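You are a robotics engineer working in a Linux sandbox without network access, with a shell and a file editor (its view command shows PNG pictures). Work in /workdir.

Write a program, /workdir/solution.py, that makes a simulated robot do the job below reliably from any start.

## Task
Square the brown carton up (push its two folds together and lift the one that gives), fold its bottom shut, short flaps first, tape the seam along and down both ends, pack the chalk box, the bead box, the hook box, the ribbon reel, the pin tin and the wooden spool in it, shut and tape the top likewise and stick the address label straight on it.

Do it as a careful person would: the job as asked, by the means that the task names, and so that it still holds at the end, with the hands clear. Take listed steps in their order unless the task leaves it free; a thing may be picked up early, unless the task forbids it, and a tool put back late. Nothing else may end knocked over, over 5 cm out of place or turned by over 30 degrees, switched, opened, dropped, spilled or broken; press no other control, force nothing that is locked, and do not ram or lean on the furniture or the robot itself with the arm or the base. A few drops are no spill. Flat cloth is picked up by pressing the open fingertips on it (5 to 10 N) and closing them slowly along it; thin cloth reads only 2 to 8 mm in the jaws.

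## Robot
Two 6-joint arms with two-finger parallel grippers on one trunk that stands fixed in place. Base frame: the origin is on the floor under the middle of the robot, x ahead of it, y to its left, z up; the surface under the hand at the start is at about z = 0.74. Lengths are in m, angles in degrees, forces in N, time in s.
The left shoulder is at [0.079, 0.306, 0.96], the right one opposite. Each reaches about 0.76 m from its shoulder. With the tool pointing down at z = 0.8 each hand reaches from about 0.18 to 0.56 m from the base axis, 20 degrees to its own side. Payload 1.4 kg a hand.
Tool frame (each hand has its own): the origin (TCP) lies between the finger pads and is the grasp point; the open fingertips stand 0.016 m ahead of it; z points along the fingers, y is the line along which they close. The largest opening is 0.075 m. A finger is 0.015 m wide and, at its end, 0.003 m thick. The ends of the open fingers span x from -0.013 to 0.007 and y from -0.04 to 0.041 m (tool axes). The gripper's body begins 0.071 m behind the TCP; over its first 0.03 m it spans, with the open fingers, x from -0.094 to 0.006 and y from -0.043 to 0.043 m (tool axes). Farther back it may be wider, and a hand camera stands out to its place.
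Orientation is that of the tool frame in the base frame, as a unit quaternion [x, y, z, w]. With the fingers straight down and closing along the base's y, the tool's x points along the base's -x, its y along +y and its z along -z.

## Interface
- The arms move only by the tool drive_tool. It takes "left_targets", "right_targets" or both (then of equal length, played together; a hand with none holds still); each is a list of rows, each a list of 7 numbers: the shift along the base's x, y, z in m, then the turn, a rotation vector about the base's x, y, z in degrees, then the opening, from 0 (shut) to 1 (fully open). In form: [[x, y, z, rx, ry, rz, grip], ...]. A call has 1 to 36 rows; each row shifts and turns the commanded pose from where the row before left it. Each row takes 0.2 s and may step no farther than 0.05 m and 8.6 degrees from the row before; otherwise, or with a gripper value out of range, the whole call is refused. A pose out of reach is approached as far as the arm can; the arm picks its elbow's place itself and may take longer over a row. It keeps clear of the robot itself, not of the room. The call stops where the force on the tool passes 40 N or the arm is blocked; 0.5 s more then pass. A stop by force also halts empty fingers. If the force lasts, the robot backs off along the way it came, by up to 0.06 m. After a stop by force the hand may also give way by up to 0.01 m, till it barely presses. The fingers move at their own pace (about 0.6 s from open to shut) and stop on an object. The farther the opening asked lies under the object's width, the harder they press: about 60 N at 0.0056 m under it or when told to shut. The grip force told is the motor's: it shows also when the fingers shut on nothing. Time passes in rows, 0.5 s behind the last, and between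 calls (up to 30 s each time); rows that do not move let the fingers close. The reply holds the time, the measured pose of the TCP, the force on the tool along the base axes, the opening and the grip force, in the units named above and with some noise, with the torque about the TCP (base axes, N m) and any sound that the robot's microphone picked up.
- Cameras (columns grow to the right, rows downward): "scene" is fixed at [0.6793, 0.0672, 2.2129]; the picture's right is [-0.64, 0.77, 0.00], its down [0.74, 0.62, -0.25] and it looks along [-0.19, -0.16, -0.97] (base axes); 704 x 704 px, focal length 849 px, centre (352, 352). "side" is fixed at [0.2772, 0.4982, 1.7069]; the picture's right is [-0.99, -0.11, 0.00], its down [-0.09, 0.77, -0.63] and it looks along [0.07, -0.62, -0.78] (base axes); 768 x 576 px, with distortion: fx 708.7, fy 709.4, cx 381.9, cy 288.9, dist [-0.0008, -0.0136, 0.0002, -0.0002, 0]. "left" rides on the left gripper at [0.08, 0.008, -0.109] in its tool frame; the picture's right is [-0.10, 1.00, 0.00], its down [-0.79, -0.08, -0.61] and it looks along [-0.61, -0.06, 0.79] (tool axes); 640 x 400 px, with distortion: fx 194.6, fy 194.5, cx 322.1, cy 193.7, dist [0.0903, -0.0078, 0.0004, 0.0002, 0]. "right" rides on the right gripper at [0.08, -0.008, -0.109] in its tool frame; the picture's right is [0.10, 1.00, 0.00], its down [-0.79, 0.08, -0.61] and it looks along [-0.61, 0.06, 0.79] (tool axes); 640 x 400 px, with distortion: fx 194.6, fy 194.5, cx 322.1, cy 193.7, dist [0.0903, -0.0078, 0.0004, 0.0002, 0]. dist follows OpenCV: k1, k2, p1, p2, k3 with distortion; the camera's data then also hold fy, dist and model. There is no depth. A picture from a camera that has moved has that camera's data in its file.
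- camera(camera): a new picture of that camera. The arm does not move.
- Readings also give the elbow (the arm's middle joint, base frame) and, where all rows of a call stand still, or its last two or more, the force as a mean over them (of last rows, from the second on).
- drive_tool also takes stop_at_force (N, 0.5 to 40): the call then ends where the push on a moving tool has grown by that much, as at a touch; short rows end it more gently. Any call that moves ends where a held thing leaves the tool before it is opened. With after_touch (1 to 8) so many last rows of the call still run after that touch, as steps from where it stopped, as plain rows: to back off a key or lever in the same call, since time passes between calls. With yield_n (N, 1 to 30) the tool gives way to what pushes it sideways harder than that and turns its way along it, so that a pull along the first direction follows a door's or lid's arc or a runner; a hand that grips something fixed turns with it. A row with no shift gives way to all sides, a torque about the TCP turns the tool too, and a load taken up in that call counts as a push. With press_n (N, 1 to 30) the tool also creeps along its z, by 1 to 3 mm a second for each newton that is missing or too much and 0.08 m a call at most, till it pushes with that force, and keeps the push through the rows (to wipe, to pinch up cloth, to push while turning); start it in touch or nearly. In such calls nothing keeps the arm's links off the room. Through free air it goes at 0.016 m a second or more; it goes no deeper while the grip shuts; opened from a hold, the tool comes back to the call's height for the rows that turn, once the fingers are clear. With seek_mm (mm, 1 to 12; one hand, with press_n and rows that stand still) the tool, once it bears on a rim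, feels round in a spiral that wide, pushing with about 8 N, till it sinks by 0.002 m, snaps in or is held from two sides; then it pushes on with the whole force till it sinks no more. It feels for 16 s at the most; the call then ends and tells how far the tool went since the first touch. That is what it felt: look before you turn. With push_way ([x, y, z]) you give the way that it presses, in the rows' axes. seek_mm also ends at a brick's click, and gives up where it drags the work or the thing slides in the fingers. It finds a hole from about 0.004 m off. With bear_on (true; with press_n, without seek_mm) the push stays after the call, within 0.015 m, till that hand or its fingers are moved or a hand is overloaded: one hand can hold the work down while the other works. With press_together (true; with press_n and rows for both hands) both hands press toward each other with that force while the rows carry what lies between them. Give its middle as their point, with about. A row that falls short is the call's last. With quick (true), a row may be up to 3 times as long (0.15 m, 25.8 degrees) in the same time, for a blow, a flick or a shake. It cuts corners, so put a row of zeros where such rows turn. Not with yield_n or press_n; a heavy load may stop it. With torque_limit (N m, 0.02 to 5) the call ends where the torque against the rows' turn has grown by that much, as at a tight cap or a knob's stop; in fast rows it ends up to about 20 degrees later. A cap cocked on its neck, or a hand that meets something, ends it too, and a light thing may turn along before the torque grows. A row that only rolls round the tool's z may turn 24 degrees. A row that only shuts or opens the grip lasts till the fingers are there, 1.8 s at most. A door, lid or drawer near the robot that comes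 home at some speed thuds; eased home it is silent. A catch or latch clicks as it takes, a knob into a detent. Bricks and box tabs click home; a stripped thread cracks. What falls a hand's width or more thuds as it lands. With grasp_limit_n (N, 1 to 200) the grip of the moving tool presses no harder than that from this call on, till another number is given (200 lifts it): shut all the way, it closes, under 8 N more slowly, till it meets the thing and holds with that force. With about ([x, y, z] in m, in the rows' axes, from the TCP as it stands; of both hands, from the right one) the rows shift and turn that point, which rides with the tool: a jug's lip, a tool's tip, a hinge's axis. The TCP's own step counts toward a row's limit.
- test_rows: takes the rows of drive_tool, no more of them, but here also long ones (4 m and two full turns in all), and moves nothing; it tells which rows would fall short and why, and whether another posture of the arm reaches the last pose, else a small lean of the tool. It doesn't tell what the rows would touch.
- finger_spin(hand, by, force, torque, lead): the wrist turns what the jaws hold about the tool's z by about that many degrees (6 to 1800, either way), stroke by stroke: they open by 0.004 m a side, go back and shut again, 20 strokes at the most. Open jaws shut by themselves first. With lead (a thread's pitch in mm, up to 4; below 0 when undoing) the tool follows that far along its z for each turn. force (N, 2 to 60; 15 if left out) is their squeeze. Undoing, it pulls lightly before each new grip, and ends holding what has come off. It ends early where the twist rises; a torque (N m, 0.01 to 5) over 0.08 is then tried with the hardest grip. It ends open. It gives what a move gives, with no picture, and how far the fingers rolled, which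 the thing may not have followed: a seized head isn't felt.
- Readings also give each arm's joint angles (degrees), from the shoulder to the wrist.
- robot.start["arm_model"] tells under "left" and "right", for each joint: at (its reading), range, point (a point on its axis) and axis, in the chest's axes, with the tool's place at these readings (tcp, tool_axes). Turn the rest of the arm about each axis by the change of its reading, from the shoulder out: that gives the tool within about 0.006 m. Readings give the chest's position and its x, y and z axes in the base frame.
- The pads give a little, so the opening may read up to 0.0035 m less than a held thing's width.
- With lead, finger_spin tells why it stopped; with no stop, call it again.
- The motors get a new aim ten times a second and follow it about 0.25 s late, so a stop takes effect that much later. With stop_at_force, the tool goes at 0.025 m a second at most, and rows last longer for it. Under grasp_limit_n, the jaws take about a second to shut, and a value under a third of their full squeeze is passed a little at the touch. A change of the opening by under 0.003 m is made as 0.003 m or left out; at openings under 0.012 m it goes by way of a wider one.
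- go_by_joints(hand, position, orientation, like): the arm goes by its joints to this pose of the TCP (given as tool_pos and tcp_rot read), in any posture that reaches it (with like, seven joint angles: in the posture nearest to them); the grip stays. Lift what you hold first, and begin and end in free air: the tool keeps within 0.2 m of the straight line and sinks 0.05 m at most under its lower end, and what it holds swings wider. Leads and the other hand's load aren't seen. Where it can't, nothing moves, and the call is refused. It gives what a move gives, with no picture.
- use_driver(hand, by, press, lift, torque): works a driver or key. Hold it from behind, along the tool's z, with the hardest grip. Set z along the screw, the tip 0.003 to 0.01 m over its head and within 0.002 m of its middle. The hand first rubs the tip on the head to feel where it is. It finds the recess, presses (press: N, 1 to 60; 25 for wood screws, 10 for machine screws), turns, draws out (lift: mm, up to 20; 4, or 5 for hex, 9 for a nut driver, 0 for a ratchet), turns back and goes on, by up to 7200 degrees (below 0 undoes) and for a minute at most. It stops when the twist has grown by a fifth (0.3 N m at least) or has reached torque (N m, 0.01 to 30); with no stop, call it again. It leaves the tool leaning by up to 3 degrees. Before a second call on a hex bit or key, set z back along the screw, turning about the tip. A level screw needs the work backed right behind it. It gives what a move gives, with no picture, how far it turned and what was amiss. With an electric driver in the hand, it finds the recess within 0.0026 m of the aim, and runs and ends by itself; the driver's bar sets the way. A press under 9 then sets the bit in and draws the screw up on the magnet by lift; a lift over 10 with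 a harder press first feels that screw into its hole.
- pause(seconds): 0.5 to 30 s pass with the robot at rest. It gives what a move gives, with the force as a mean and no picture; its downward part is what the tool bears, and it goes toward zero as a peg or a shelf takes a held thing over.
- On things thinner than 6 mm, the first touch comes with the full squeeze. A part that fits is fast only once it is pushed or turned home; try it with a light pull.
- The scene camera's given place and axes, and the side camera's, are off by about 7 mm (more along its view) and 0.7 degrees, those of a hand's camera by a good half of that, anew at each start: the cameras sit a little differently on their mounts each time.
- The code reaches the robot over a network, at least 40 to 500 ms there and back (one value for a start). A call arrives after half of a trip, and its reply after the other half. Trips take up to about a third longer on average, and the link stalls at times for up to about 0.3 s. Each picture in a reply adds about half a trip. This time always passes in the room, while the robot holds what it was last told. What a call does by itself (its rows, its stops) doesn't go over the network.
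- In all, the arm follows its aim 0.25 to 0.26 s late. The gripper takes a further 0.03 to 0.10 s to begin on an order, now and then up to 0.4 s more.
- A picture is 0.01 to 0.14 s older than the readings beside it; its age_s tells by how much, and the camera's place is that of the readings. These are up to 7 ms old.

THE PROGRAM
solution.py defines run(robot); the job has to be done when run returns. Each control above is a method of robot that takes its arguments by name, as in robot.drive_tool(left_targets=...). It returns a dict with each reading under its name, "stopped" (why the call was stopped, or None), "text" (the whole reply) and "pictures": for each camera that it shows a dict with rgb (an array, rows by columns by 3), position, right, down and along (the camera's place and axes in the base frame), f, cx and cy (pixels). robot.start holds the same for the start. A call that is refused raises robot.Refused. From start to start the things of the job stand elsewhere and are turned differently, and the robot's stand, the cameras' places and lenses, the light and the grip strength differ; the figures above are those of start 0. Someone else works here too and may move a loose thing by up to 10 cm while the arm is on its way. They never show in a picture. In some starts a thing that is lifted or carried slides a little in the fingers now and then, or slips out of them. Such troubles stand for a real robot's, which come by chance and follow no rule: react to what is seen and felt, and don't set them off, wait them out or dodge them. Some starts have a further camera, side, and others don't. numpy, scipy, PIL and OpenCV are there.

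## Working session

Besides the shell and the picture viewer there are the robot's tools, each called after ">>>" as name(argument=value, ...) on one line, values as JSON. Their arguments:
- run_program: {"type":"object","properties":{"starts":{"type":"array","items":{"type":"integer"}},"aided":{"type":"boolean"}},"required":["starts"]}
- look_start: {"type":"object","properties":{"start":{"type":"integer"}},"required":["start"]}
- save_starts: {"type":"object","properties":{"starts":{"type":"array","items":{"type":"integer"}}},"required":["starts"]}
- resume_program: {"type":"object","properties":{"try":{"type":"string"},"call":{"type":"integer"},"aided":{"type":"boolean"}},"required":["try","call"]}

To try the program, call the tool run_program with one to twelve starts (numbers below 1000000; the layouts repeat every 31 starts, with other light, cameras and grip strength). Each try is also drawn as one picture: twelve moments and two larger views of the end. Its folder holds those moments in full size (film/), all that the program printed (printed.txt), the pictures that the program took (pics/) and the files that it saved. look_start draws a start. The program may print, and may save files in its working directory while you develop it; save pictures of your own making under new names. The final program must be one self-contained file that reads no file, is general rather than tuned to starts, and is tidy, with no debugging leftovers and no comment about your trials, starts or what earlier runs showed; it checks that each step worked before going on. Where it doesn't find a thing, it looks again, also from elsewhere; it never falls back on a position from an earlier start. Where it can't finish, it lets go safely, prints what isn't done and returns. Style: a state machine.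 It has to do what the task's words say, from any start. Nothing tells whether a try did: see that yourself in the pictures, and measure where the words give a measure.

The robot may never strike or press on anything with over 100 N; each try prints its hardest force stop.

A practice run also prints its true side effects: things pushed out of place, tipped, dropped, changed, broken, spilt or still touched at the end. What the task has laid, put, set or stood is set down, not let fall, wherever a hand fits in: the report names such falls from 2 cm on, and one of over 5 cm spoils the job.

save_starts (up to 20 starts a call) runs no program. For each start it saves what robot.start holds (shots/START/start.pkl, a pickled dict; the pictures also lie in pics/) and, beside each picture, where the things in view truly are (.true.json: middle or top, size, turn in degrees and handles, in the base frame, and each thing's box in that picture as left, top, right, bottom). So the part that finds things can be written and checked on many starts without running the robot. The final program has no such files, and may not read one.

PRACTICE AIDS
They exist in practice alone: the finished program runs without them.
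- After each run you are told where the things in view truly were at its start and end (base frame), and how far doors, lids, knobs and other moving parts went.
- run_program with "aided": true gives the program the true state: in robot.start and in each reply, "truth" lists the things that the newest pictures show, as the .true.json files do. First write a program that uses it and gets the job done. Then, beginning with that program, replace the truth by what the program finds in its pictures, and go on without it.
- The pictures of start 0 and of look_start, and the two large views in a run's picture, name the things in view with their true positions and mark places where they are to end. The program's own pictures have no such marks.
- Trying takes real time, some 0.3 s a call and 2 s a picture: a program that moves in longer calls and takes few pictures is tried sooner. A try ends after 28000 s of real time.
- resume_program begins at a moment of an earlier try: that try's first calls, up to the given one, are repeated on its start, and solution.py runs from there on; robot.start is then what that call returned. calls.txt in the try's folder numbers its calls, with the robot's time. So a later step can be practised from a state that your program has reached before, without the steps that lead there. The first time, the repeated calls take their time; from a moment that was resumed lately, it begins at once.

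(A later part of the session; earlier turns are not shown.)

```bash
cd /workdir; cat src/vision.py src/calib.py src/find.py
```

```text
from carton import *


# ---------------------------------------------------------------- pictures

def ramp(x, low, high):
    return np.clip((x - low) / (high - low), 0.0, 1.0)


class View:
    """A picture, its camera's lens and pose, and its colours with the cast taken out."""

    def __init__(self, picture):
        R = axes(picture['along'], picture['down'])
        self.T = frame(picture['position'], R)
        self.focal = vec(picture['f'], picture.get('fy', picture['f']))
        self.centre = vec(picture['cx'], picture['cy']) - 0.5
        self.dist = np.array(picture.get('dist', np.zeros(5)), float)
        self.size = vec(*picture['rgb'].shape[1::-1])
        self.log = np.log(cv2.GaussianBlur(picture['rgb'].astype(np.float32), (0, 0), 0.7) + 8)
        r, g, b = cv2.split(self.log)
        self.light, warm, green = (r + g + b) / 3, r - b, g - (r + b) / 2
        plain = (self.light > np.median(self.light) - 0.2) & (np.abs(warm - 0.12) < 0.33) & (np.abs(green) < 0.12)
        if plain.sum() < 500:
            self.warm, self.green, self.level = warm - 0.1, green, 5.0
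        else:
            self.warm, self.green = warm - np.percentile(warm[plain], 30), green - np.median(green[plain])
            self.level = float(np.median(self.light[plain]))
        self.light = self.light - self.level
        self.hidden = np.zeros((0, 4))
        self.spread = np.full(6, 1e-6)
        self.pivot = self.T[:3, 3]

    def pixels(self, P, T=None):
        d = apply(inv(self.T if T is None else T), P)
        z = np.maximum(d[..., 2], 1e-3)
        x, y = d[..., 0] / z, d[..., 1] / z
        k1, k2, p1, p2, k3 = self.dist
        r2 = np.minimum(x * x + y * y, 5.0)
        f = 1 + r2 * (k1 + r2 * (k2 + r2 * k3))
        uv = np.stack([x * f + 2 * p1 * x * y + p2 * (r2 + 2 * x * x), y * f + p1 * (r2 + 2 * y * y) + 2 * p2 * x * y], -1)
        return uv * self.focal + self.centre

    def rays(self, uv):
        xy = cv2.undistortPoints(((np.asarray(uv, float) - self.centre) / self.focal).reshape(-1, 1, 2), np.eye(3), self.dist)
        d = np.column_stack([xy[:, 0], np.ones(len(xy))]) @ self.T[:3, :3].T
        return d / np.linalg.norm(d, axis=1, keepdims=True)

    def shows(self, P, border=2):
        """Which of the points lie in the picture and not behind the robot."""
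        uv = self.pixels(P)
        ok = ((uv > border) & (uv < self.size - 1 - border)).all(axis=-1)
        d, c = P - self.T[:3, 3], self.hidden[:, :3] - self.T[:3, 3]
        far = np.linalg.norm(d, axis=1, keepdims=True)
        along = d / far @ c.T
        behind = ((c * c).sum(axis=1) - along ** 2 < self.hidden[:, 3] ** 2) & (along > 0) & (along < far)
        return ok & ~behind.any(axis=1)

    @staticmethod
    def read(image, uv):
        uv = np.asarray(uv, np.float32)
        return cv2.remap(image, uv[..., 0], uv[..., 1], cv2.INTER_LINEAR, borderMode=cv2.BORDER_REPLICATE)

    def brown(self):
        return (ramp(self.warm, 0.2, 0.42) * ramp(self.green, -0.12, -0.05)).astype(np.float32)

    def black(self):
        return (ramp(-self.light, 0.55, 0.85) * ramp(-self.warm, -0.45, -0.3)).astype(np.float32)


# ---------------------------------------------------------------- fitting a shape to the edges in pictures

def first_hits(origin, rays, blocks):
    """For each ray: how far the nearest block is, the normal of the face met and whether that is a board's rim."""
    R = np.array([b.T[:3, :3] for b in blocks])
    half = np.array([b.half for b in blocks])
    o = np.array([(origin - b.T[:3, 3]) @ b.T[:3, :3] for b in blocks])[:, None]
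    d = rays @ R
    d = np.where(np.abs(d) < 1e-9, 1e-9, d)
    near, far = (-np.sign(d) * half[:, None] - o) / d, (np.sign(d) * half[:, None] - o) / d
    enter = near.max(axis=2)
    enter = np.where((enter < far.min(axis=2)) & (enter > 0), enter, 9.0)
    which, each = enter.argmin(axis=0), np.arange(len(rays))
    axis = near[which, each].argmax(axis=1)
    return enter[which, each], R[which, :, axis], (half[which, axis] > 0.005) & (half[which].min(axis=1) < 0.005)


FREE, STEP, RIM_EDGE, CREASE = range(4)


class Outline:
    """Points on those edges of some blocks that a view should show, and the picture across each of them."""

    def __init__(self, view, blocks, step):
        eye, rows = view.T[:3, 3], []
        for i, block in enumerate(blocks):
            o = (eye - block.T[:3, 3]) @ block.T[:3, :3]
            for a in np.flatnonzero(block.half > 0.005):
                b, c = sorted({0, 1, 2} - {a}, key=lambda k: -block.half[k])
                for sb, sc in ((1, 1), (1, -1), (-1, 1), (-1, -1)):
                    faces = int(sb * o[b] > block.half[b]) + int(sc * o[c] > block.half[c])
                    if not faces:
                        continue
                    p, out = np.zeros((40, 3)), np.zeros(3)
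                    p[:, a], p[:, b], p[:, c] = np.linspace(-0.92, 0.92, 40), sb, sc
                    out[b], out[c] = sb, sc if faces == 1 else -sc
                    p *= block.half
                    uv = view.pixels(apply(block.T, p))
                    walked = np.cumsum(np.linalg.norm(np.diff(uv, axis=0, prepend=uv[:1]), axis=1)) / step + 0.5
                    p = p[np.diff(np.floor(walked), prepend=0) > 0]
                    tail = [*block.T[:3, a], *(block.T[:3, :3] @ out), i, len(rows), faces]
                    rows.append(np.column_stack([p, apply(block.T, p), np.tile(tail, (len(p), 1))]))
        rows = np.vstack(rows)
        rows = rows[view.shows(rows[:, 3:6], 4)]
        P, along, out = rows[:, 3:6], rows[:, 6:9], rows[:, 9:12]
        far = np.linalg.norm(P - eye, axis=1)
        ray = (P - eye) / far[:, None]
        aside = np.cross(ray, along)
        aside *= (np.sign((aside * out).sum(axis=1)) / (np.linalg.norm(aside, axis=1) + 1e-9))[:, None]
        pixel, wide = 1 / view.focal[0], np.maximum(0.008 / far, 2.5 / view.focal[0])[:, None]
        (_, face, _), (_, _, broad_rim), (inner, _, on_rim), (next_to, _, to_rim), (outer, _, _), (farther, next_face, _) = (
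            first_hits(eye, ray + s * aside, blocks) for s in (-wide, -pixel, -0.1 * pixel, 0.1 * pixel, 1.8 * pixel, wide))
        drop = np.abs(((eye + farther[:, None] * (ray + wide * aside) - P) * face).sum(axis=1))
        in_line = np.abs((face * next_face).sum(axis=1)) > 0.9
        joined = (np.abs(next_to - far) < 0.002) & ~to_rim & ~on_rim
        beside, _, rim_beside = first_hits(eye, ray + pixel * aside, blocks)
        hinged = np.sum([distances(P, [block]) < 0.0045 for block in blocks], axis=0) > 1
        kind = np.select([(rows[:, 14] == 1) & (outer > 8), in_line & joined & (farther < 8),
                          (rows[:, 14] == 2) & rim_beside & (beside < 8) & ~hinged, (farther < 8) & (~in_line | (drop > 0.02))],
                         [FREE, CREASE, RIM_EDGE, STEP], -1)
        grounded = P[:, 2] < TABLE + 0.002
        keep = (inner > far - 0.002) & (outer > far - 0.012) & (kind >= 0) & ~(broad_rim & (P[:, 2] < TABLE + 0.008))
        self.local, self.block, self.kind = rows[keep, :3], rows[keep, 12].astype(int), kind[keep]
        self.edge = rows[keep, 13].astype(int)
        self.uv = view.pixels(P[keep])
        tangent = view.pixels(P[keep] + 0.001 * along[keep]) - self.uv
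        normal = tangent[:, ::-1] * (1, -1) / (np.linalg.norm(tangent, axis=1, keepdims=True) + 1e-9)
        self.normal = normal * np.sign(((view.pixels(P[keep] + 0.001 * aside[keep]) - self.uv) * normal).sum(axis=1))[:, None]
        self.slack = 0.5 + np.where((kind == STEP) | grounded, 0.002, 0.0006)[keep] * view.focal[0] / far[keep]

    def offsets(self, view, blocks, T):
        """How far each point moves outward in the picture with other blocks or another camera pose."""
        frames = np.array([b.T for b in blocks])[self.block]
        P = np.einsum('nij,nj->ni', frames[:, :3, :3], self.local) + frames[:, :3, 3]
        return ((view.pixels(P, T) - self.uv) * self.normal).sum(axis=1)

    def scores(self, view, own, black, reach):
        """For each point and each offset up to the reach: how much the picture there looks like its edge."""
        uv = self.uv[:, None] + np.arange(-reach - 4, reach + 5)[None, :, None] * self.normal[:, None]
        beside = 1.5 * (self.normal[:, ::-1] * (1, -1))[:, None]
        log = sum(view.read(view.log, uv + s * beside) for s in (-1, 0, 1)) / 3 - view.level
        colour, light, like, dark = np.exp(log / 2), log.mean(axis=2), view.read(own, uv), view.read(black, uv)

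        def at(profile, k):
            return profile[:, 4 + k:profile.shape[1] - 4 + k]

        change = [np.linalg.norm(at(colour, k + 1) - at(colour, k - 1), axis=2) for k in (-1, 0, 1)]
        sharp = (change[1] / (np.max(change, axis=0) + 1e-6)) ** 4 * ramp(change[1], 0.015, 0.09)
        dip = [at(light, k - 3) + at(light, k + 3) - 2 * at(light, k) for k in (-1, 0, 1)]
        lowest = ramp(dip[1] / (np.abs(dip).max(axis=0) + 1e-6), 0, 1) ** 4
        valley = lowest * ramp(np.minimum(at(light, -3), at(light, 3)) - at(light, 0), 0.015, 0.07)
        outside, robot = np.minimum(at(like, 3), at(like, 4)), np.minimum(at(dark, 2), at(dark, 4))
        fits = np.choose(self.kind[:, None], [
            sharp * (1 - 0.85 * outside) * (1 - 0.8 * robot), 0.5 * sharp * (1 - 0.5 * robot),
            0.7 * sharp * ramp(at(light, -2) - at(light, 1), 0.05, 0.3), 0.7 * valley * at(like, 3)])
        return fits * np.maximum(at(like, -2), at(like, -4))


def edge_lines(score, place, most=4):
    """The best straight lines through the scores of one edge: (gain, offset at each point, weights)."""
    n, reach = len(score), score.shape[1] // 2
    wide = np.maximum(score, 0.85 * cv2.dilate(score.astype(np.float32), np.ones((1, 3))))
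    slopes = np.arange(-min(reach, 3 * n), min(reach, 3 * n) + 1)
    columns = np.rint(slopes[:, None] * place).astype(int)[:, :, None] + np.arange(2 * reach + 1) + reach
    sums = np.pad(wide, ((0, 0), (reach, reach)))[np.arange(n)[None, :, None], columns].sum(axis=1).astype(np.float32)
    peaks = np.argwhere((sums >= cv2.dilate(sums, np.ones((7, 5)))) & (sums > max(1.2, 0.2 * n)))
    lines = []
    for i, j in sorted(peaks, key=lambda p: -sums[p[0], p[1]])[:most]:
        near = np.clip(columns[i, :, j, None] - reach + np.arange(-2, 3), 0, 2 * reach)
        weight = score[np.arange(n)[:, None], near] * (0.2, 0.9, 1, 0.9, 0.2) + 1e-6
        lines.append((sums[i, j] - 0.15 * n, (near * weight).sum(axis=1) / weight.sum(axis=1) - reach, weight.max(axis=1)))
    return lines


def agreeing(edges, start):
    """Picks for each edge the line, if any, that agrees best with the other edges and the guess.

    All is in units of the guess's spread. Gives the change and its covariance."""
    score, x, P = np.zeros(1), start[None], np.eye(len(start))[None]
    for J, place, slack, lines in sorted(edges, key=lambda e: -e[3][0][0]):
        options = [(score, x, P)]
        for gain, offset, weight in lines:
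            lever = place - np.average(place, weights=weight)
            fit = np.array([weight / weight.sum(), weight * lever / math.sqrt(weight.sum() * (weight * lever ** 2).sum())])
            fit *= math.sqrt(min(weight.sum(), 16) / 8) / slack
            H, z = fit @ J, fit @ offset
            PH = P @ H.T
            S = np.linalg.inv(H @ PH + np.eye(2))
            miss = z - x @ H.T
            cost = np.einsum('ni,nij,nj->n', miss, S, miss) - 0.3 * np.log(np.linalg.det(S))
            options.append((score + 1.5 * gain - cost / 2, x + np.einsum('nij,nj->ni', PH @ S, miss), P - PH @ S @ PH.transpose(0, 2, 1)))
        score, x, P = (np.concatenate(part) for part in zip(*options))
        best = np.argsort(-score)[:40]
        score, x, P = score[best], x[best], P[best]
    return x[0], P[0]


class Fit:
    """A shape and the poses of some cameras, each moved within its spread till the edges match the pictures.

    shape, moves (of the cameras), spread (what is left of the shape's), support (the share of
    its free outline that was found) and found (how many points of the outline were) are the result."""

    def __init__(self, shape, spread, views, colour=View.brown):
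        self.guess, self.views, self.n = shape, views, len(spread)
        self.scale = np.concatenate([spread] + [v.spread for v in views])
        self.maps = [(colour(v), v.black()) for v in views]
        x = np.zeros(len(self.scale))
        for share in (2.5, 1.2, 0.4, 0.0):
            edges = self.edges(x, share)
            change, P = agreeing(edges, -x)
            x = x + change
        self.edges(x, 0.0)
        self.shape, self.moves = self.unpack(x)
        self.spread = (np.sqrt(np.abs(np.diag(P))) * self.scale)[:self.n]
        self.strain, self.x, self.P = float(x @ x), x, P

    def unpack(self, x):
        x = x * self.scale
        parts = x[self.n:].reshape(-1, 6)
        return self.guess.nudged(x[:self.n]), [shifted(about(v.pivot, spin(d[3:])), d[:3]) for v, d in zip(self.views, parts)]

    def edges(self, x, share):
        """For each edge in each view: how its points move with x, and the lines that it may lie on."""
        shape, moves = self.unpack(x)
        blocks = shape.blocks()
        steps = []
        for i, step in enumerate(0.01 * np.eye(len(x))):
            other_shape, other_moves = self.unpack(x + step)
            steps.append((other_shape.blocks() if i < self.n else blocks, other_moves))
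        edges, seen, self.found = [], [0.0], 0.0
        for k, given in enumerate(self.views):
            view = copy.copy(given)
            view.T = moves[k] @ given.T
            view.hidden = np.column_stack([apply(moves[k], given.hidden[:, :3]), given.hidden[:, 3]])
            outline = Outline(view, blocks, 5.0)
            if len(outline.uv) < 3:
                continue
            J = np.column_stack([outline.offsets(view, b, m[k] @ given.T) for b, m in steps]) * 100
            reach = np.clip(share * np.linalg.norm(J, axis=1) + 2 * outline.slack + 1, 3, 50).astype(int)
            scores = outline.scores(view, *self.maps[k], reach.max())
            close = np.abs(np.arange(-reach.max(), reach.max() + 1)) <= 1.5 * outline.slack[:, None] + 0.5
            seen += list((scores * close).max(axis=1)[outline.kind == FREE])
            self.found += (scores * close).max(axis=1).sum()
            for edge in np.unique(outline.edge):
                i = np.flatnonzero(outline.edge == edge)
                if len(i) < 3:
                    continue
                place = np.linalg.norm(outline.uv[i] - outline.uv[i[0]], axis=1)
                place, r = 2 * place / place.max() - 1, reach[i].max()
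                lines = edge_lines(scores[i, reach.max() - r:reach.max() + r + 1], place)
                if lines:
                    edges.append((J[i], place, outline.slack[i].mean(), lines))
        self.support = float(np.mean(seen))
        return edges
from vision import *


# ---------------------------------------------------------------- from readings to true poses

class Truing:
    """How an arm's true pose differs from its readings.

    The numbers are the joints' offsets (6) and their sag in degrees per N m (5), the shift and turn
    of the arm's base (6) and those of the camera on its mount (6)."""

    USUAL = vec(0, 0.1, 0, 0, 0, 0, 0.05, 0.08, 0.5, 1.35, 0.3, 0, 0, 0, 0, -1.0, 0, 0, 0, 0, 0, 0, 0)
    SPREAD = vec(0.4, 0.4, 0.4, 2.5, 2.0, 2.0, 0.04, 0.06, 0.3, 0.3, 0.3,
                 0.002, 0.002, 0.002, 0.5, 0.5, 0.3, 0.003, 0.003, 0.003, 0.4, 0.4, 0.4)
    HOME = vec(0, 7, 103, 70, 0, 0)
    MASSES = [(1.4, (0, 0, 0.13)), (1.0, (0.12, 0, 0.05)), (0.45, (0.05, 0, 0.03)), (0.4, (0.02, 0, 0)),
              (0.45, (-0.035, 0, -0.1))]

    def __init__(self, hand, change=0.0):
        self.hand = hand
        x = self.USUAL + self.SPREAD * change
        self.offsets, self.sag = x[:6], np.r_[0, x[6:11]]
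        read, bent = fk(hand, self.HOME)[:3, 3], fk(hand, self.HOME + self.bend(self.HOME))[:3, 3]
        self.base = shifted(about(bent, spin(x[14:17])), read - bent + x[11:14])
        self.mount = frame(x[17:20], spin(x[20:]))

    def bend(self, q):
        points, ways = joint_axes(self.hand, q)
        torque = np.zeros(6)
        for n, (link, (mass, at)) in enumerate(zip(chain(self.hand, q), self.MASSES), 2):
            lever = apply(link, at) - points[:n]
            torque[:n] += 9.8 * mass * (lever[:, 0] * ways[:n, 1] - lever[:, 1] * ways[:n, 0])
        return self.offsets + self.sag * torque

    def true(self, T):
        q = reach(self.hand, T)
        return self.base @ fk(self.hand, q + self.bend(q))

    def read(self, T):
        q = reach(self.hand, inv(self.base) @ T)
        return fk(self.hand, np.clip(q - self.bend(q - self.bend(q)), Q_LOW - 1, Q_HIGH + 1))


def twist(M, p):
    """The shift of the point p and the turn that a motion makes."""
    return np.r_[apply(M, p) - p, rotvec(M[:3, :3])]


def calibrate(sightings, middle):
    """Finds both arms' truings, and the motion from where the flat carton was thought to lie to where it does.

    A sighting is a hand, its read pose, its pose as fitted to the carton's picture and that fit's covariance."""
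    n = len(Truing.USUAL)
    weights = [np.linalg.cholesky(np.linalg.inv(P + np.diag([0.0008 ** 2] * 3 + [0.12 ** 2] * 3))).T
               for _, _, _, P in sightings]

    def unpack(x):
        slide = shifted(about(middle, rz(1.5 * x[-1])), vec(0.015 * x[-3], 0.015 * x[-2], 0))
        return {h: Truing(h, x[i * n:i * n + n]) for i, h in enumerate(HANDS)}, slide

    def misses(x):
        truing, slide = unpack(x)
        return np.array([W @ twist(truing[h].true(read) @ truing[h].mount @ inv(slide @ seen), seen[:3, 3])
                         for (h, read, seen, _), W in zip(sightings, weights)])

    x = np.zeros(2 * n + 3)
    miss = misses(x)
    J = np.stack([(misses(step) - miss) / 0.2 for step in 0.2 * np.eye(len(x))], axis=-1)
    for k in range(7):
        trust = 1 / np.sqrt(1 + (k > 0) * (miss ** 2).sum(axis=1) / 25)
        A, b = (J * trust[:, None, None]).reshape(-1, len(x)), (miss * trust[:, None]).ravel()
        x -= np.linalg.solve(A.T @ A + np.eye(len(x)), A.T @ b + x)
        miss = misses(x)
    return *unpack(x), (miss ** 2).sum(axis=1)
from calib import *


# ---------------------------------------------------------------- finding things by their tops

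GREY, WHITE, PRINTED, DARK = (-0.08, 0, 0), (0.3, 0, 0), (0.2, 0, 0), (-0.8, -0.05, 0)
BLUE, PURPLE, ORANGE, GREEN = (-0.2, -0.77, 0), (-0.32, -0.11, -0.45), (-0.2, 0.95, 0.13), (-0.3, -0.35, 0.28)
RED, WOOD, BROWN = (-0.45, 0.8, -0.5), (-0.1, 0.46, 0.04), (-0.37, 0.59, 0.06)


def tone(colours):
    return np.tanh(np.asarray(colours, np.float32) * np.float32((1.3, 1.2, 2.0)))


class Stencil:
    """What the top of a thing looks like.

    A part is its middle, its radius or half sizes and its colour; later parts cover earlier ones.
    The table is expected in a border round them. The look repeats after the period, in degrees.
    A top with a slope rises along its x."""

    def __init__(self, height, period, border, *parts, slope=0):
        self.height, self.period, self.border, self.parts, self.slope = height, period, border, parts, slope
        self.radius = max(np.linalg.norm(np.abs(p) + h) if np.ndim(h) else np.linalg.norm(p) + h for p, h, _ in parts)

    def outside(self, xy):
        """For each part, how far outside of it the points lie."""
        return [(np.abs(xy - p) - h).max(axis=-1) if np.ndim(h) else np.linalg.norm(xy - p, axis=-1) - h
                for p, h, _ in self.parts]

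    def paint(self, xy, cell, eye):
        """Tones and weights at points of the level plane as seen from the eye. The thing's sides have no weight."""
        eye, points = eye @ ry(-self.slope), xy @ ry(-self.slope)[:2]
        xy = (eye + (points - eye) * eye[2] / (eye[2] - points[..., 2:]))[..., :2]
        foot = eye[:2] * self.height / max(eye[2], 0.05)
        outside = self.outside(xy)
        tones = np.broadcast_to(tone(GREY), xy.shape[:2] + (3,))
        for d, (_, _, colour) in zip(outside, self.parts):
            share = ramp(-d, -cell, cell)[..., None]
            tones = tones * (1 - share) + tone(colour) * share
        d = np.min(outside, axis=0)
        sides = np.min([self.outside(xy - s * foot) for s in (0.25, 0.5, 0.75, 1)], axis=(0, 1))
        weights = np.maximum(ramp(-d, -cell, 0), 0.5 * ramp(self.border - d, 0, cell) * ramp(sides, -cell, 0))
        return tones.astype(np.float32), (weights / weights.sum()).astype(np.float32)


def box_top(size, colour):
    half = vec(*size[:2]) / 2
    return Stencil(size[2], 180, 0.01, ((0, 0), half, colour), ((0, 0), half * (0.86, 0.55), PRINTED))


def round_top(height, *rings):
    return Stencil(height, 0, 0.01, *[((0, 0), r, colour) for r, colour in rings])


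ITEMS = {'chalk box': (0.056, 0.044, 0.024), 'bead box': (0.05, 0.036, 0.034), 'hook box': (0.058, 0.038, 0.02),
         'ribbon reel': (0.052, 0.052, 0.028), 'pin tin': (0.046, 0.046, 0.026), 'wooden spool': (0.036, 0.036, 0.041)}
STENCILS = {
    'chalk box': box_top(ITEMS['chalk box'], BLUE),
    'bead box': box_top(ITEMS['bead box'], PURPLE),
    'hook box': box_top(ITEMS['hook box'], ORANGE),
    'ribbon reel': round_top(0.028, (0.026, WHITE), (0.0145, GREEN), (0.0045, DARK)),
    'pin tin': round_top(0.026, (0.023, WHITE), (0.0195, RED)),
    'wooden spool': round_top(0.041, (0.018, WOOD), (0.004, DARK)),
    'label': Stencil(0.075, 360, 0.008, ((0, 0.029), (0.058, 0.054), DARK), ((0, 0), (0.038, 0.057), WHITE),
                     ((0, -0.034), (0.026, 0.01), GREY)),
    'tape gun': Stencil(0.057, 360, 0.012, ((0.01, 0), (0.063, 0.0105), RED), ((0.128, 0.026), 0.053, ORANGE),
                        ((0.128, 0.026), 0.037, RED), ((0.232, -0.035), 0.013, DARK)),
    'rod block': Stencil(0.028, 180, 0.02, ((0, 0), (0.115, 0.025), BROWN)),
    'sheet': Stencil(0.003, 360, 0.02, ((0.05, 0), (0.05, 0.205), PRINTED), ((0.052, 0.1), (0.026, 0.038), BROWN),
                     ((0.047, -0.1), (0.036, 0.05), BROWN), ((0.03, -0.1), (0.018, 0.027), PRINTED), slope=58),
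    'flat carton': Stencil(0.008, 180, 0.025, ((0, 0), (0.185, 0.125), BROWN))}


class Sighting:
    """Where a thing's top was seen, how it is turned and how well it matched (up to 1)."""

    def __init__(self, score, place, yaw):
        self.score, self.place, self.yaw = score, place, yaw
        self.T = frame(place, rz(yaw))


def match(view, stencil, centre, reach, yaws, cell, taken=()):
    """The best match of a stencil in the level plane through the centre, within a reach along x and y.

    Places within the taken blocks don't count."""
    m = math.ceil((stencil.radius + stencil.border) / cell)
    nx, ny = (np.ceil(np.broadcast_to(reach, 2) / cell).astype(int) + m)
    xy = cell * np.stack(np.mgrid[-nx:nx + 1, -ny:ny + 1], axis=-1)
    P = centre + np.dstack([xy, 0 * xy[..., 0]])
    coarse = P[::3, ::3]
    shown = cv2.resize(view.shows(coarse.reshape(-1, 3)).reshape(coarse.shape[:2]).astype(np.float32), P.shape[1::-1])
    seen = tone(view.read(cv2.merge([view.light, view.warm, view.green]), view.pixels(P))) * shown[..., None]
    planes, ignored = [*cv2.split(seen), (seen * seen).sum(axis=2)], np.float32((0.97, 0.75, 0.75))
    best, places = Sighting(-1.0, centre, 0.0), P[m:-m, m:-m]
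    free = distances(places.reshape(-1, 3), taken).reshape(places.shape[:2]) > 0
    for yaw in yaws:
        R = rz(yaw)
        tones, weights = stencil.paint(xy[nx - m:nx + m + 1, ny - m:ny + m + 1] @ R[:2, :2], cell, (view.T[:3, 3] - centre) @ R)
        pattern = (tones - ignored * (tones * weights[..., None]).sum(axis=(0, 1))) * weights[..., None]
        sums = np.dstack([cv2.matchTemplate(plane, weights, cv2.TM_CCORR) for plane in planes])
        own, power = (pattern * tones).sum(), np.maximum(sums[..., 3] - sums[..., :3] ** 2 @ ignored, 0)
        score = free * cv2.matchTemplate(seen, pattern, cv2.TM_CCORR) / np.sqrt(own * (power + 0.1 * own))
        i, j = np.unravel_index(score.argmax(), score.shape)
        if score[i, j] > best.score:
            best = Sighting(float(score[i, j]), places[i, j], float(yaw))
    return best


def search(view, name, centre, reach, yaw=0.0, swing=180.0, taken=(), floor=TABLE):
    """Looks for a thing that stands on a level floor, first coarsely and then finely."""
    stencil = STENCILS[name]
    centre, swing = vec(centre[0], centre[1], floor + stencil.height), min(swing, stencil.period / 2)
    cell = float(np.clip(stencil.radius / 16, 0.002, 0.005))
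    step = min(15.0, math.degrees(4 * cell / stencil.radius))
    rough = match(view, stencil, centre, reach, yaw + np.arange(-swing, swing + 0.1, step), cell, taken)
    turns = np.linspace(-0.7 * step, 0.7 * step, 11) if stencil.period else [0.0]
    return match(view, stencil, rough.place, 3 * cell, rough.yaw + np.array(turns), cell / 2.5)
```

>>> run_program(starts=[16,4], aided=true)

```text
start 16: the program ran to its end; ended at 151 s after 68 calls; force stops 0; side effects: np carton back bottom is still touched; picture: runs/073_start16/film.png
truly, at the start (base frame, m): brown carton middle [0.431, -0.122, 0.742], turned -86.0 degrees; chalk box middle [0.266, 0.022, 0.752], turned -166.0 degrees; brown carton inside top [0.387, -0.125, 0.818], turned -86.0 degrees; bead box middle [0.279, 0.111, 0.757], turned 15.0 degrees; hook box middle [0.496, 0.079, 0.75], turned 34.0 degrees; ribbon reel middle [0.31, 0.235, 0.754], turned 18.0 degrees; pin tin middle [0.382, 0.17, 0.753], turned -86.0 degrees; wooden spool middle [0.418, 0.228, 0.76], turned -174.0 degrees; address label middle [0.594, 0.14, 0.815], turned -86.0 degrees; brown carton left bottom flap middle [0.344, -0.093, 0.748], turned to 0.0 degrees (shut 90.0, open 0.0); brown carton front bottom flap middle [0.343, -0.128, 0.742], turned to 0.0 degrees (shut 90.0, open 0.0); spool rod middle [0.377, 0.305, 0.794], turned -86.0 degrees; brown carton left wall middle [0.429, -0.087, 0.748], turned to 2.0 degrees (shut 90.0, open 0.0); brown carton back bottom flap middle [0.353, -0.278, 0.751], turned to 0.0 degrees (shut 90.0, open 0.0); cone holder middle [0.284, 0.294, 0.757], turned -86.0 degrees; spool rod middle [0.418, 0.308, 0.794], turned -86.0 degrees
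truly, at the end (base frame, m): brown carton middle [0.435, -0.089, 0.745], turned -91.0 degrees; chalk box middle [0.266, 0.022, 0.752], turned -166.0 degrees; brown carton inside top [0.395, -0.088, 0.824], turned -91.0 degrees; bead box middle [0.279, 0.111, 0.757], turned 15.0 degrees; hook box middle [0.496, 0.079, 0.75], turned 34.0 degrees; ribbon reel middle [0.31, 0.235, 0.754], turned 18.0 degrees; pin tin middle [0.382, 0.17, 0.753], turned -86.0 degrees; wooden spool middle [0.418, 0.228, 0.76], turned -174.0 degrees; address label middle [0.594, 0.14, 0.815], turned -86.0 degrees; brown carton back bottom flap middle [0.353, -0.181, 0.879], turned to -14.1 degrees (shut 90.0, open 0.0); brown carton right bottom flap middle [0.35, -0.246, 0.809], turned to -0.0 degrees (shut 90.0, open 0.0); brown carton back wall middle [0.44, -0.183, 0.865], turned to 128.9 degrees (shut 90.0, open 0.0); brown carton right wall middle [0.435, -0.247, 0.804], turned to 51.1 degrees (shut 90.0, open 0.0); brown carton front bottom flap middle [0.346, -0.087, 0.75], turned to 0.8 degrees (shut 90.0, open 0.0); brown carton left bottom flap middle [0.355, -0.023, 0.811], turned to 0.1 degrees (shut 90.0, open 0.0); brown carton back top flap middle [0.529, -0.185, 0.86], turned to 0.0 degrees (shut 90.0, open 0.0)
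truly, parts that move: brown carton left bottom flap turns from 90 (shut) to 0 (open) degrees: 0 at the start, 0 to 0.1 on the way, 0.1 at the end; brown carton front bottom flap turns from 90 (shut) to 0 (open) degrees: 0 at the start, -0.1 to 0.8 on the way, 0.8 at the end; brown carton left wall turns from 90 (shut) to 0 (open) degrees: 2 at the start, 2 to 72.2 on the way, 58.4 at the end; brown carton back bottom flap turns from 90 (shut) to 0 (open) degrees: 0 at the start, -14.4 to 0 on the way, -14.1 at the end; brown carton back wall turns from 90 (shut) to 0 (open) degrees: 178 at the start, 91.7 to 178 on the way, 128.9 at the end; brown carton left top flap turns from 90 (shut) to 0 (open) degrees: 0 at the start, 0 to 0 on the way, 0 at the end; brown carton front top flap turns from 90 (shut) to 0 (open) degrees: 0 at the start, 0 to 0 on the way, 0 at the end; brown carton back top flap turns from 90 (shut) to 0 (open) degrees: 0 at the start, 0 to 0 on the way, 0 at the end
== survey call 1 t1 cpu0
  fit@4 s (0.424 -0.197 -87) sk2  sup0.98 n204 | [-11   0   0] y-86.0 t0
  fit@28 s (0.424 -0.197 -87) sk2  sup0.98 n204 | [-11   0   0] y-86.0 t0
  cal [ 0  1  1  0  3  2  1  2 11  0] [0.014 0.    0.    0.    0.    0.963]
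== make_room call 28 t66 cpu9
  fit@29 s (0.438 -0.197 -86) sk2  sup0.98 n205 | [1 0 0] y-86.0 t0
== square call 29 t66 cpu10
  fit@34 slr (0.438 -0.197 -86) sk2  sup0.94 n639 | [2 0 0] y-86.0 t0 sk2
    rise 0.0034
  fit@48 slr (0.441 -0.196 -87) sk2  sup0.90 n563 | [0 1 0] y-87.0 t0 sk2
  fit@53 slr (0.440 -0.179 -87) sk39  sup0.78 n590 | [0 1 0] y-87.0 t0 sk40
  fit@62 slr (0.439 -0.144 -87) sk72 R1 N-1 sup0.80 n649 | [1 1 0] y-87.0 t0 sk72
== stand call 62 t136 cpu12
    goal [ 0.42  -0.17   0.866] -78.0
    ~~~~~~~~~~~~~^^^^^^
  File "/workdir/src/job2.py", line 109, in raise_up
    self.pinch('right', backed(frame(edge, steps[0][1][:3, :3]), -0.011), 20, 0.055)
    ~~~~~~~~~~^^^^^^^^^^^^^^^^^^^^^^^^^^^^^^^^^^^^^^^^^^^^^^^^^^^^^^^^^^^^^^^^^^^^^^
  File "/workdir/src/job2.py", line 100, in pinch
    raise Trouble('the fingers missed the flap')
kin.Trouble: the fingers missed the flap

END call 68 t150 cpu14 mem400 [0.437, -0.092, 0.744] y-91.0 t2 sk52 bB-14

start 4: the program ran to its end; ended at 64 s after 30 calls; force stops 0; side effects: none; picture: runs/073_start4/film.png
truly, at the start (base frame, m): brown carton middle [0.462, -0.152, 0.742], turned -56.0 degrees; chalk box middle [0.463, 0.058, 0.752], turned 127.0 degrees; brown carton inside top [0.426, -0.177, 0.818], turned -56.0 degrees; bead box middle [0.315, -0.027, 0.757], turned 112.0 degrees; hook box middle [0.557, 0.014, 0.75], turned -39.0 degrees; ribbon reel middle [0.345, 0.083, 0.754], turned -54.0 degrees; pin tin middle [0.42, 0.159, 0.753], turned 84.0 degrees; wooden spool middle [0.48, 0.148, 0.76], turned 174.0 degrees; address label middle [0.665, 0.027, 0.815], turned -64.0 degrees; cone holder middle [0.354, 0.41, 0.757], turned -91.0 degrees; cone holder middle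 [0.353, 0.35, 0.757], turned -91.0 degrees; brown carton left bottom flap middle [0.372, -0.17, 0.748], turned to 0.0 degrees (shut 90.0, open 0.0); felt pad middle [0.356, 0.486, 0.744], turned -91.0 degrees; brown carton front bottom flap middle [0.389, -0.202, 0.742], turned to 0.0 degrees (shut 90.0, open 0.0); cone holder middle [0.351, 0.29, 0.757], turned -91.0 degrees; felt pad middle [0.358, 0.569, 0.744], turned -91.0 degrees
truly, at the end (base frame, m): brown carton middle [0.462, -0.152, 0.742], turned -56.0 degrees; chalk box middle [0.463, 0.058, 0.752], turned 127.0 degrees; brown carton inside top [0.426, -0.177, 0.818], turned -56.0 degrees; bead box middle [0.315, -0.027, 0.757], turned 112.0 degrees; hook box middle [0.557, 0.014, 0.75], turned -39.0 degrees; ribbon reel middle [0.345, 0.083, 0.754], turned -54.0 degrees; pin tin middle [0.42, 0.159, 0.753], turned 84.0 degrees; wooden spool middle [0.48, 0.148, 0.76], turned 174.0 degrees; address label middle [0.665, 0.027, 0.815], turned -64.0 degrees; cone holder middle [0.354, 0.41, 0.757], turned -91.0 degrees; cone holder middle [0.353, 0.35, 0.757], turned -91.0 degrees; felt pad middle [0.356, 0.486, 0.744], turned -91.0 degrees; cone holder middle [0.351, 0.29, 0.757], turned -91.0 degrees; thread guide bar middle [0.443, 0.448, 0.746], turned -91.0 degrees; spool rod middle [0.443, 0.233, 0.794], turned -91.0 degrees; cone holder middle [0.35, 0.23, 0.757], turned -91.0 degrees
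truly, parts that move: brown carton left bottom flap turns from 90 (shut) to 0 (open) degrees: 0 at the start, 0 to 0 on the way, 0 at the end; brown carton front bottom flap turns from 90 (shut) to 0 (open) degrees: 0 at the start, 0 to 0 on the way, 0 at the end; brown carton left wall turns from 90 (shut) to 0 (open) degrees: 2 at the start, 2 to 2 on the way, 2 at the end; brown carton left top flap turns from 90 (shut) to 0 (open) degrees: 0 at the start, 0 to 0 on the way, 0 at the end; brown carton front top flap turns from 90 (shut) to 0 (open) degrees: 0 at the start, 0 to 0 on the way, 0 at the end; brown carton back wall turns from 90 (shut) to 0 (open) degrees: 178 at the start, 178 to 178 on the way, 178 at the end; brown carton back bottom flap turns from 90 (shut) to 0 (open) degrees: 0 at the start, 0 to 0 on the way, 0 at the end; brown carton back top flap turns from 90 (shut) to 0 (open) degrees: 0 at the start, 0 to 0 on the way, 0 at the end
== survey call 1 t1 cpu0
  fit@4 s (0.519 -0.230 -56) sk2  sup0.83 n242 | [ 15 -16   0] y-56.0 t0
  fit@27 s (0.515 -0.226 -56) sk2  sup0.97 n263 | [ 12 -12   0] y-56.0 t0
  File "/workdir/src/job.py", line 51, in run
    state = state()
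  File "/workdir/src/job.py", line 18, in survey
    views = self.true_up(scene)
  File "/workdir/src/job1.py", line 109, in true_up
    raise Trouble('the carton moved while it was measured')
kin.Trouble: the carton moved while it was measured

END call 30 t63 cpu5 mem202 [0.462, -0.152, 0.742] y-56.0 t0
```

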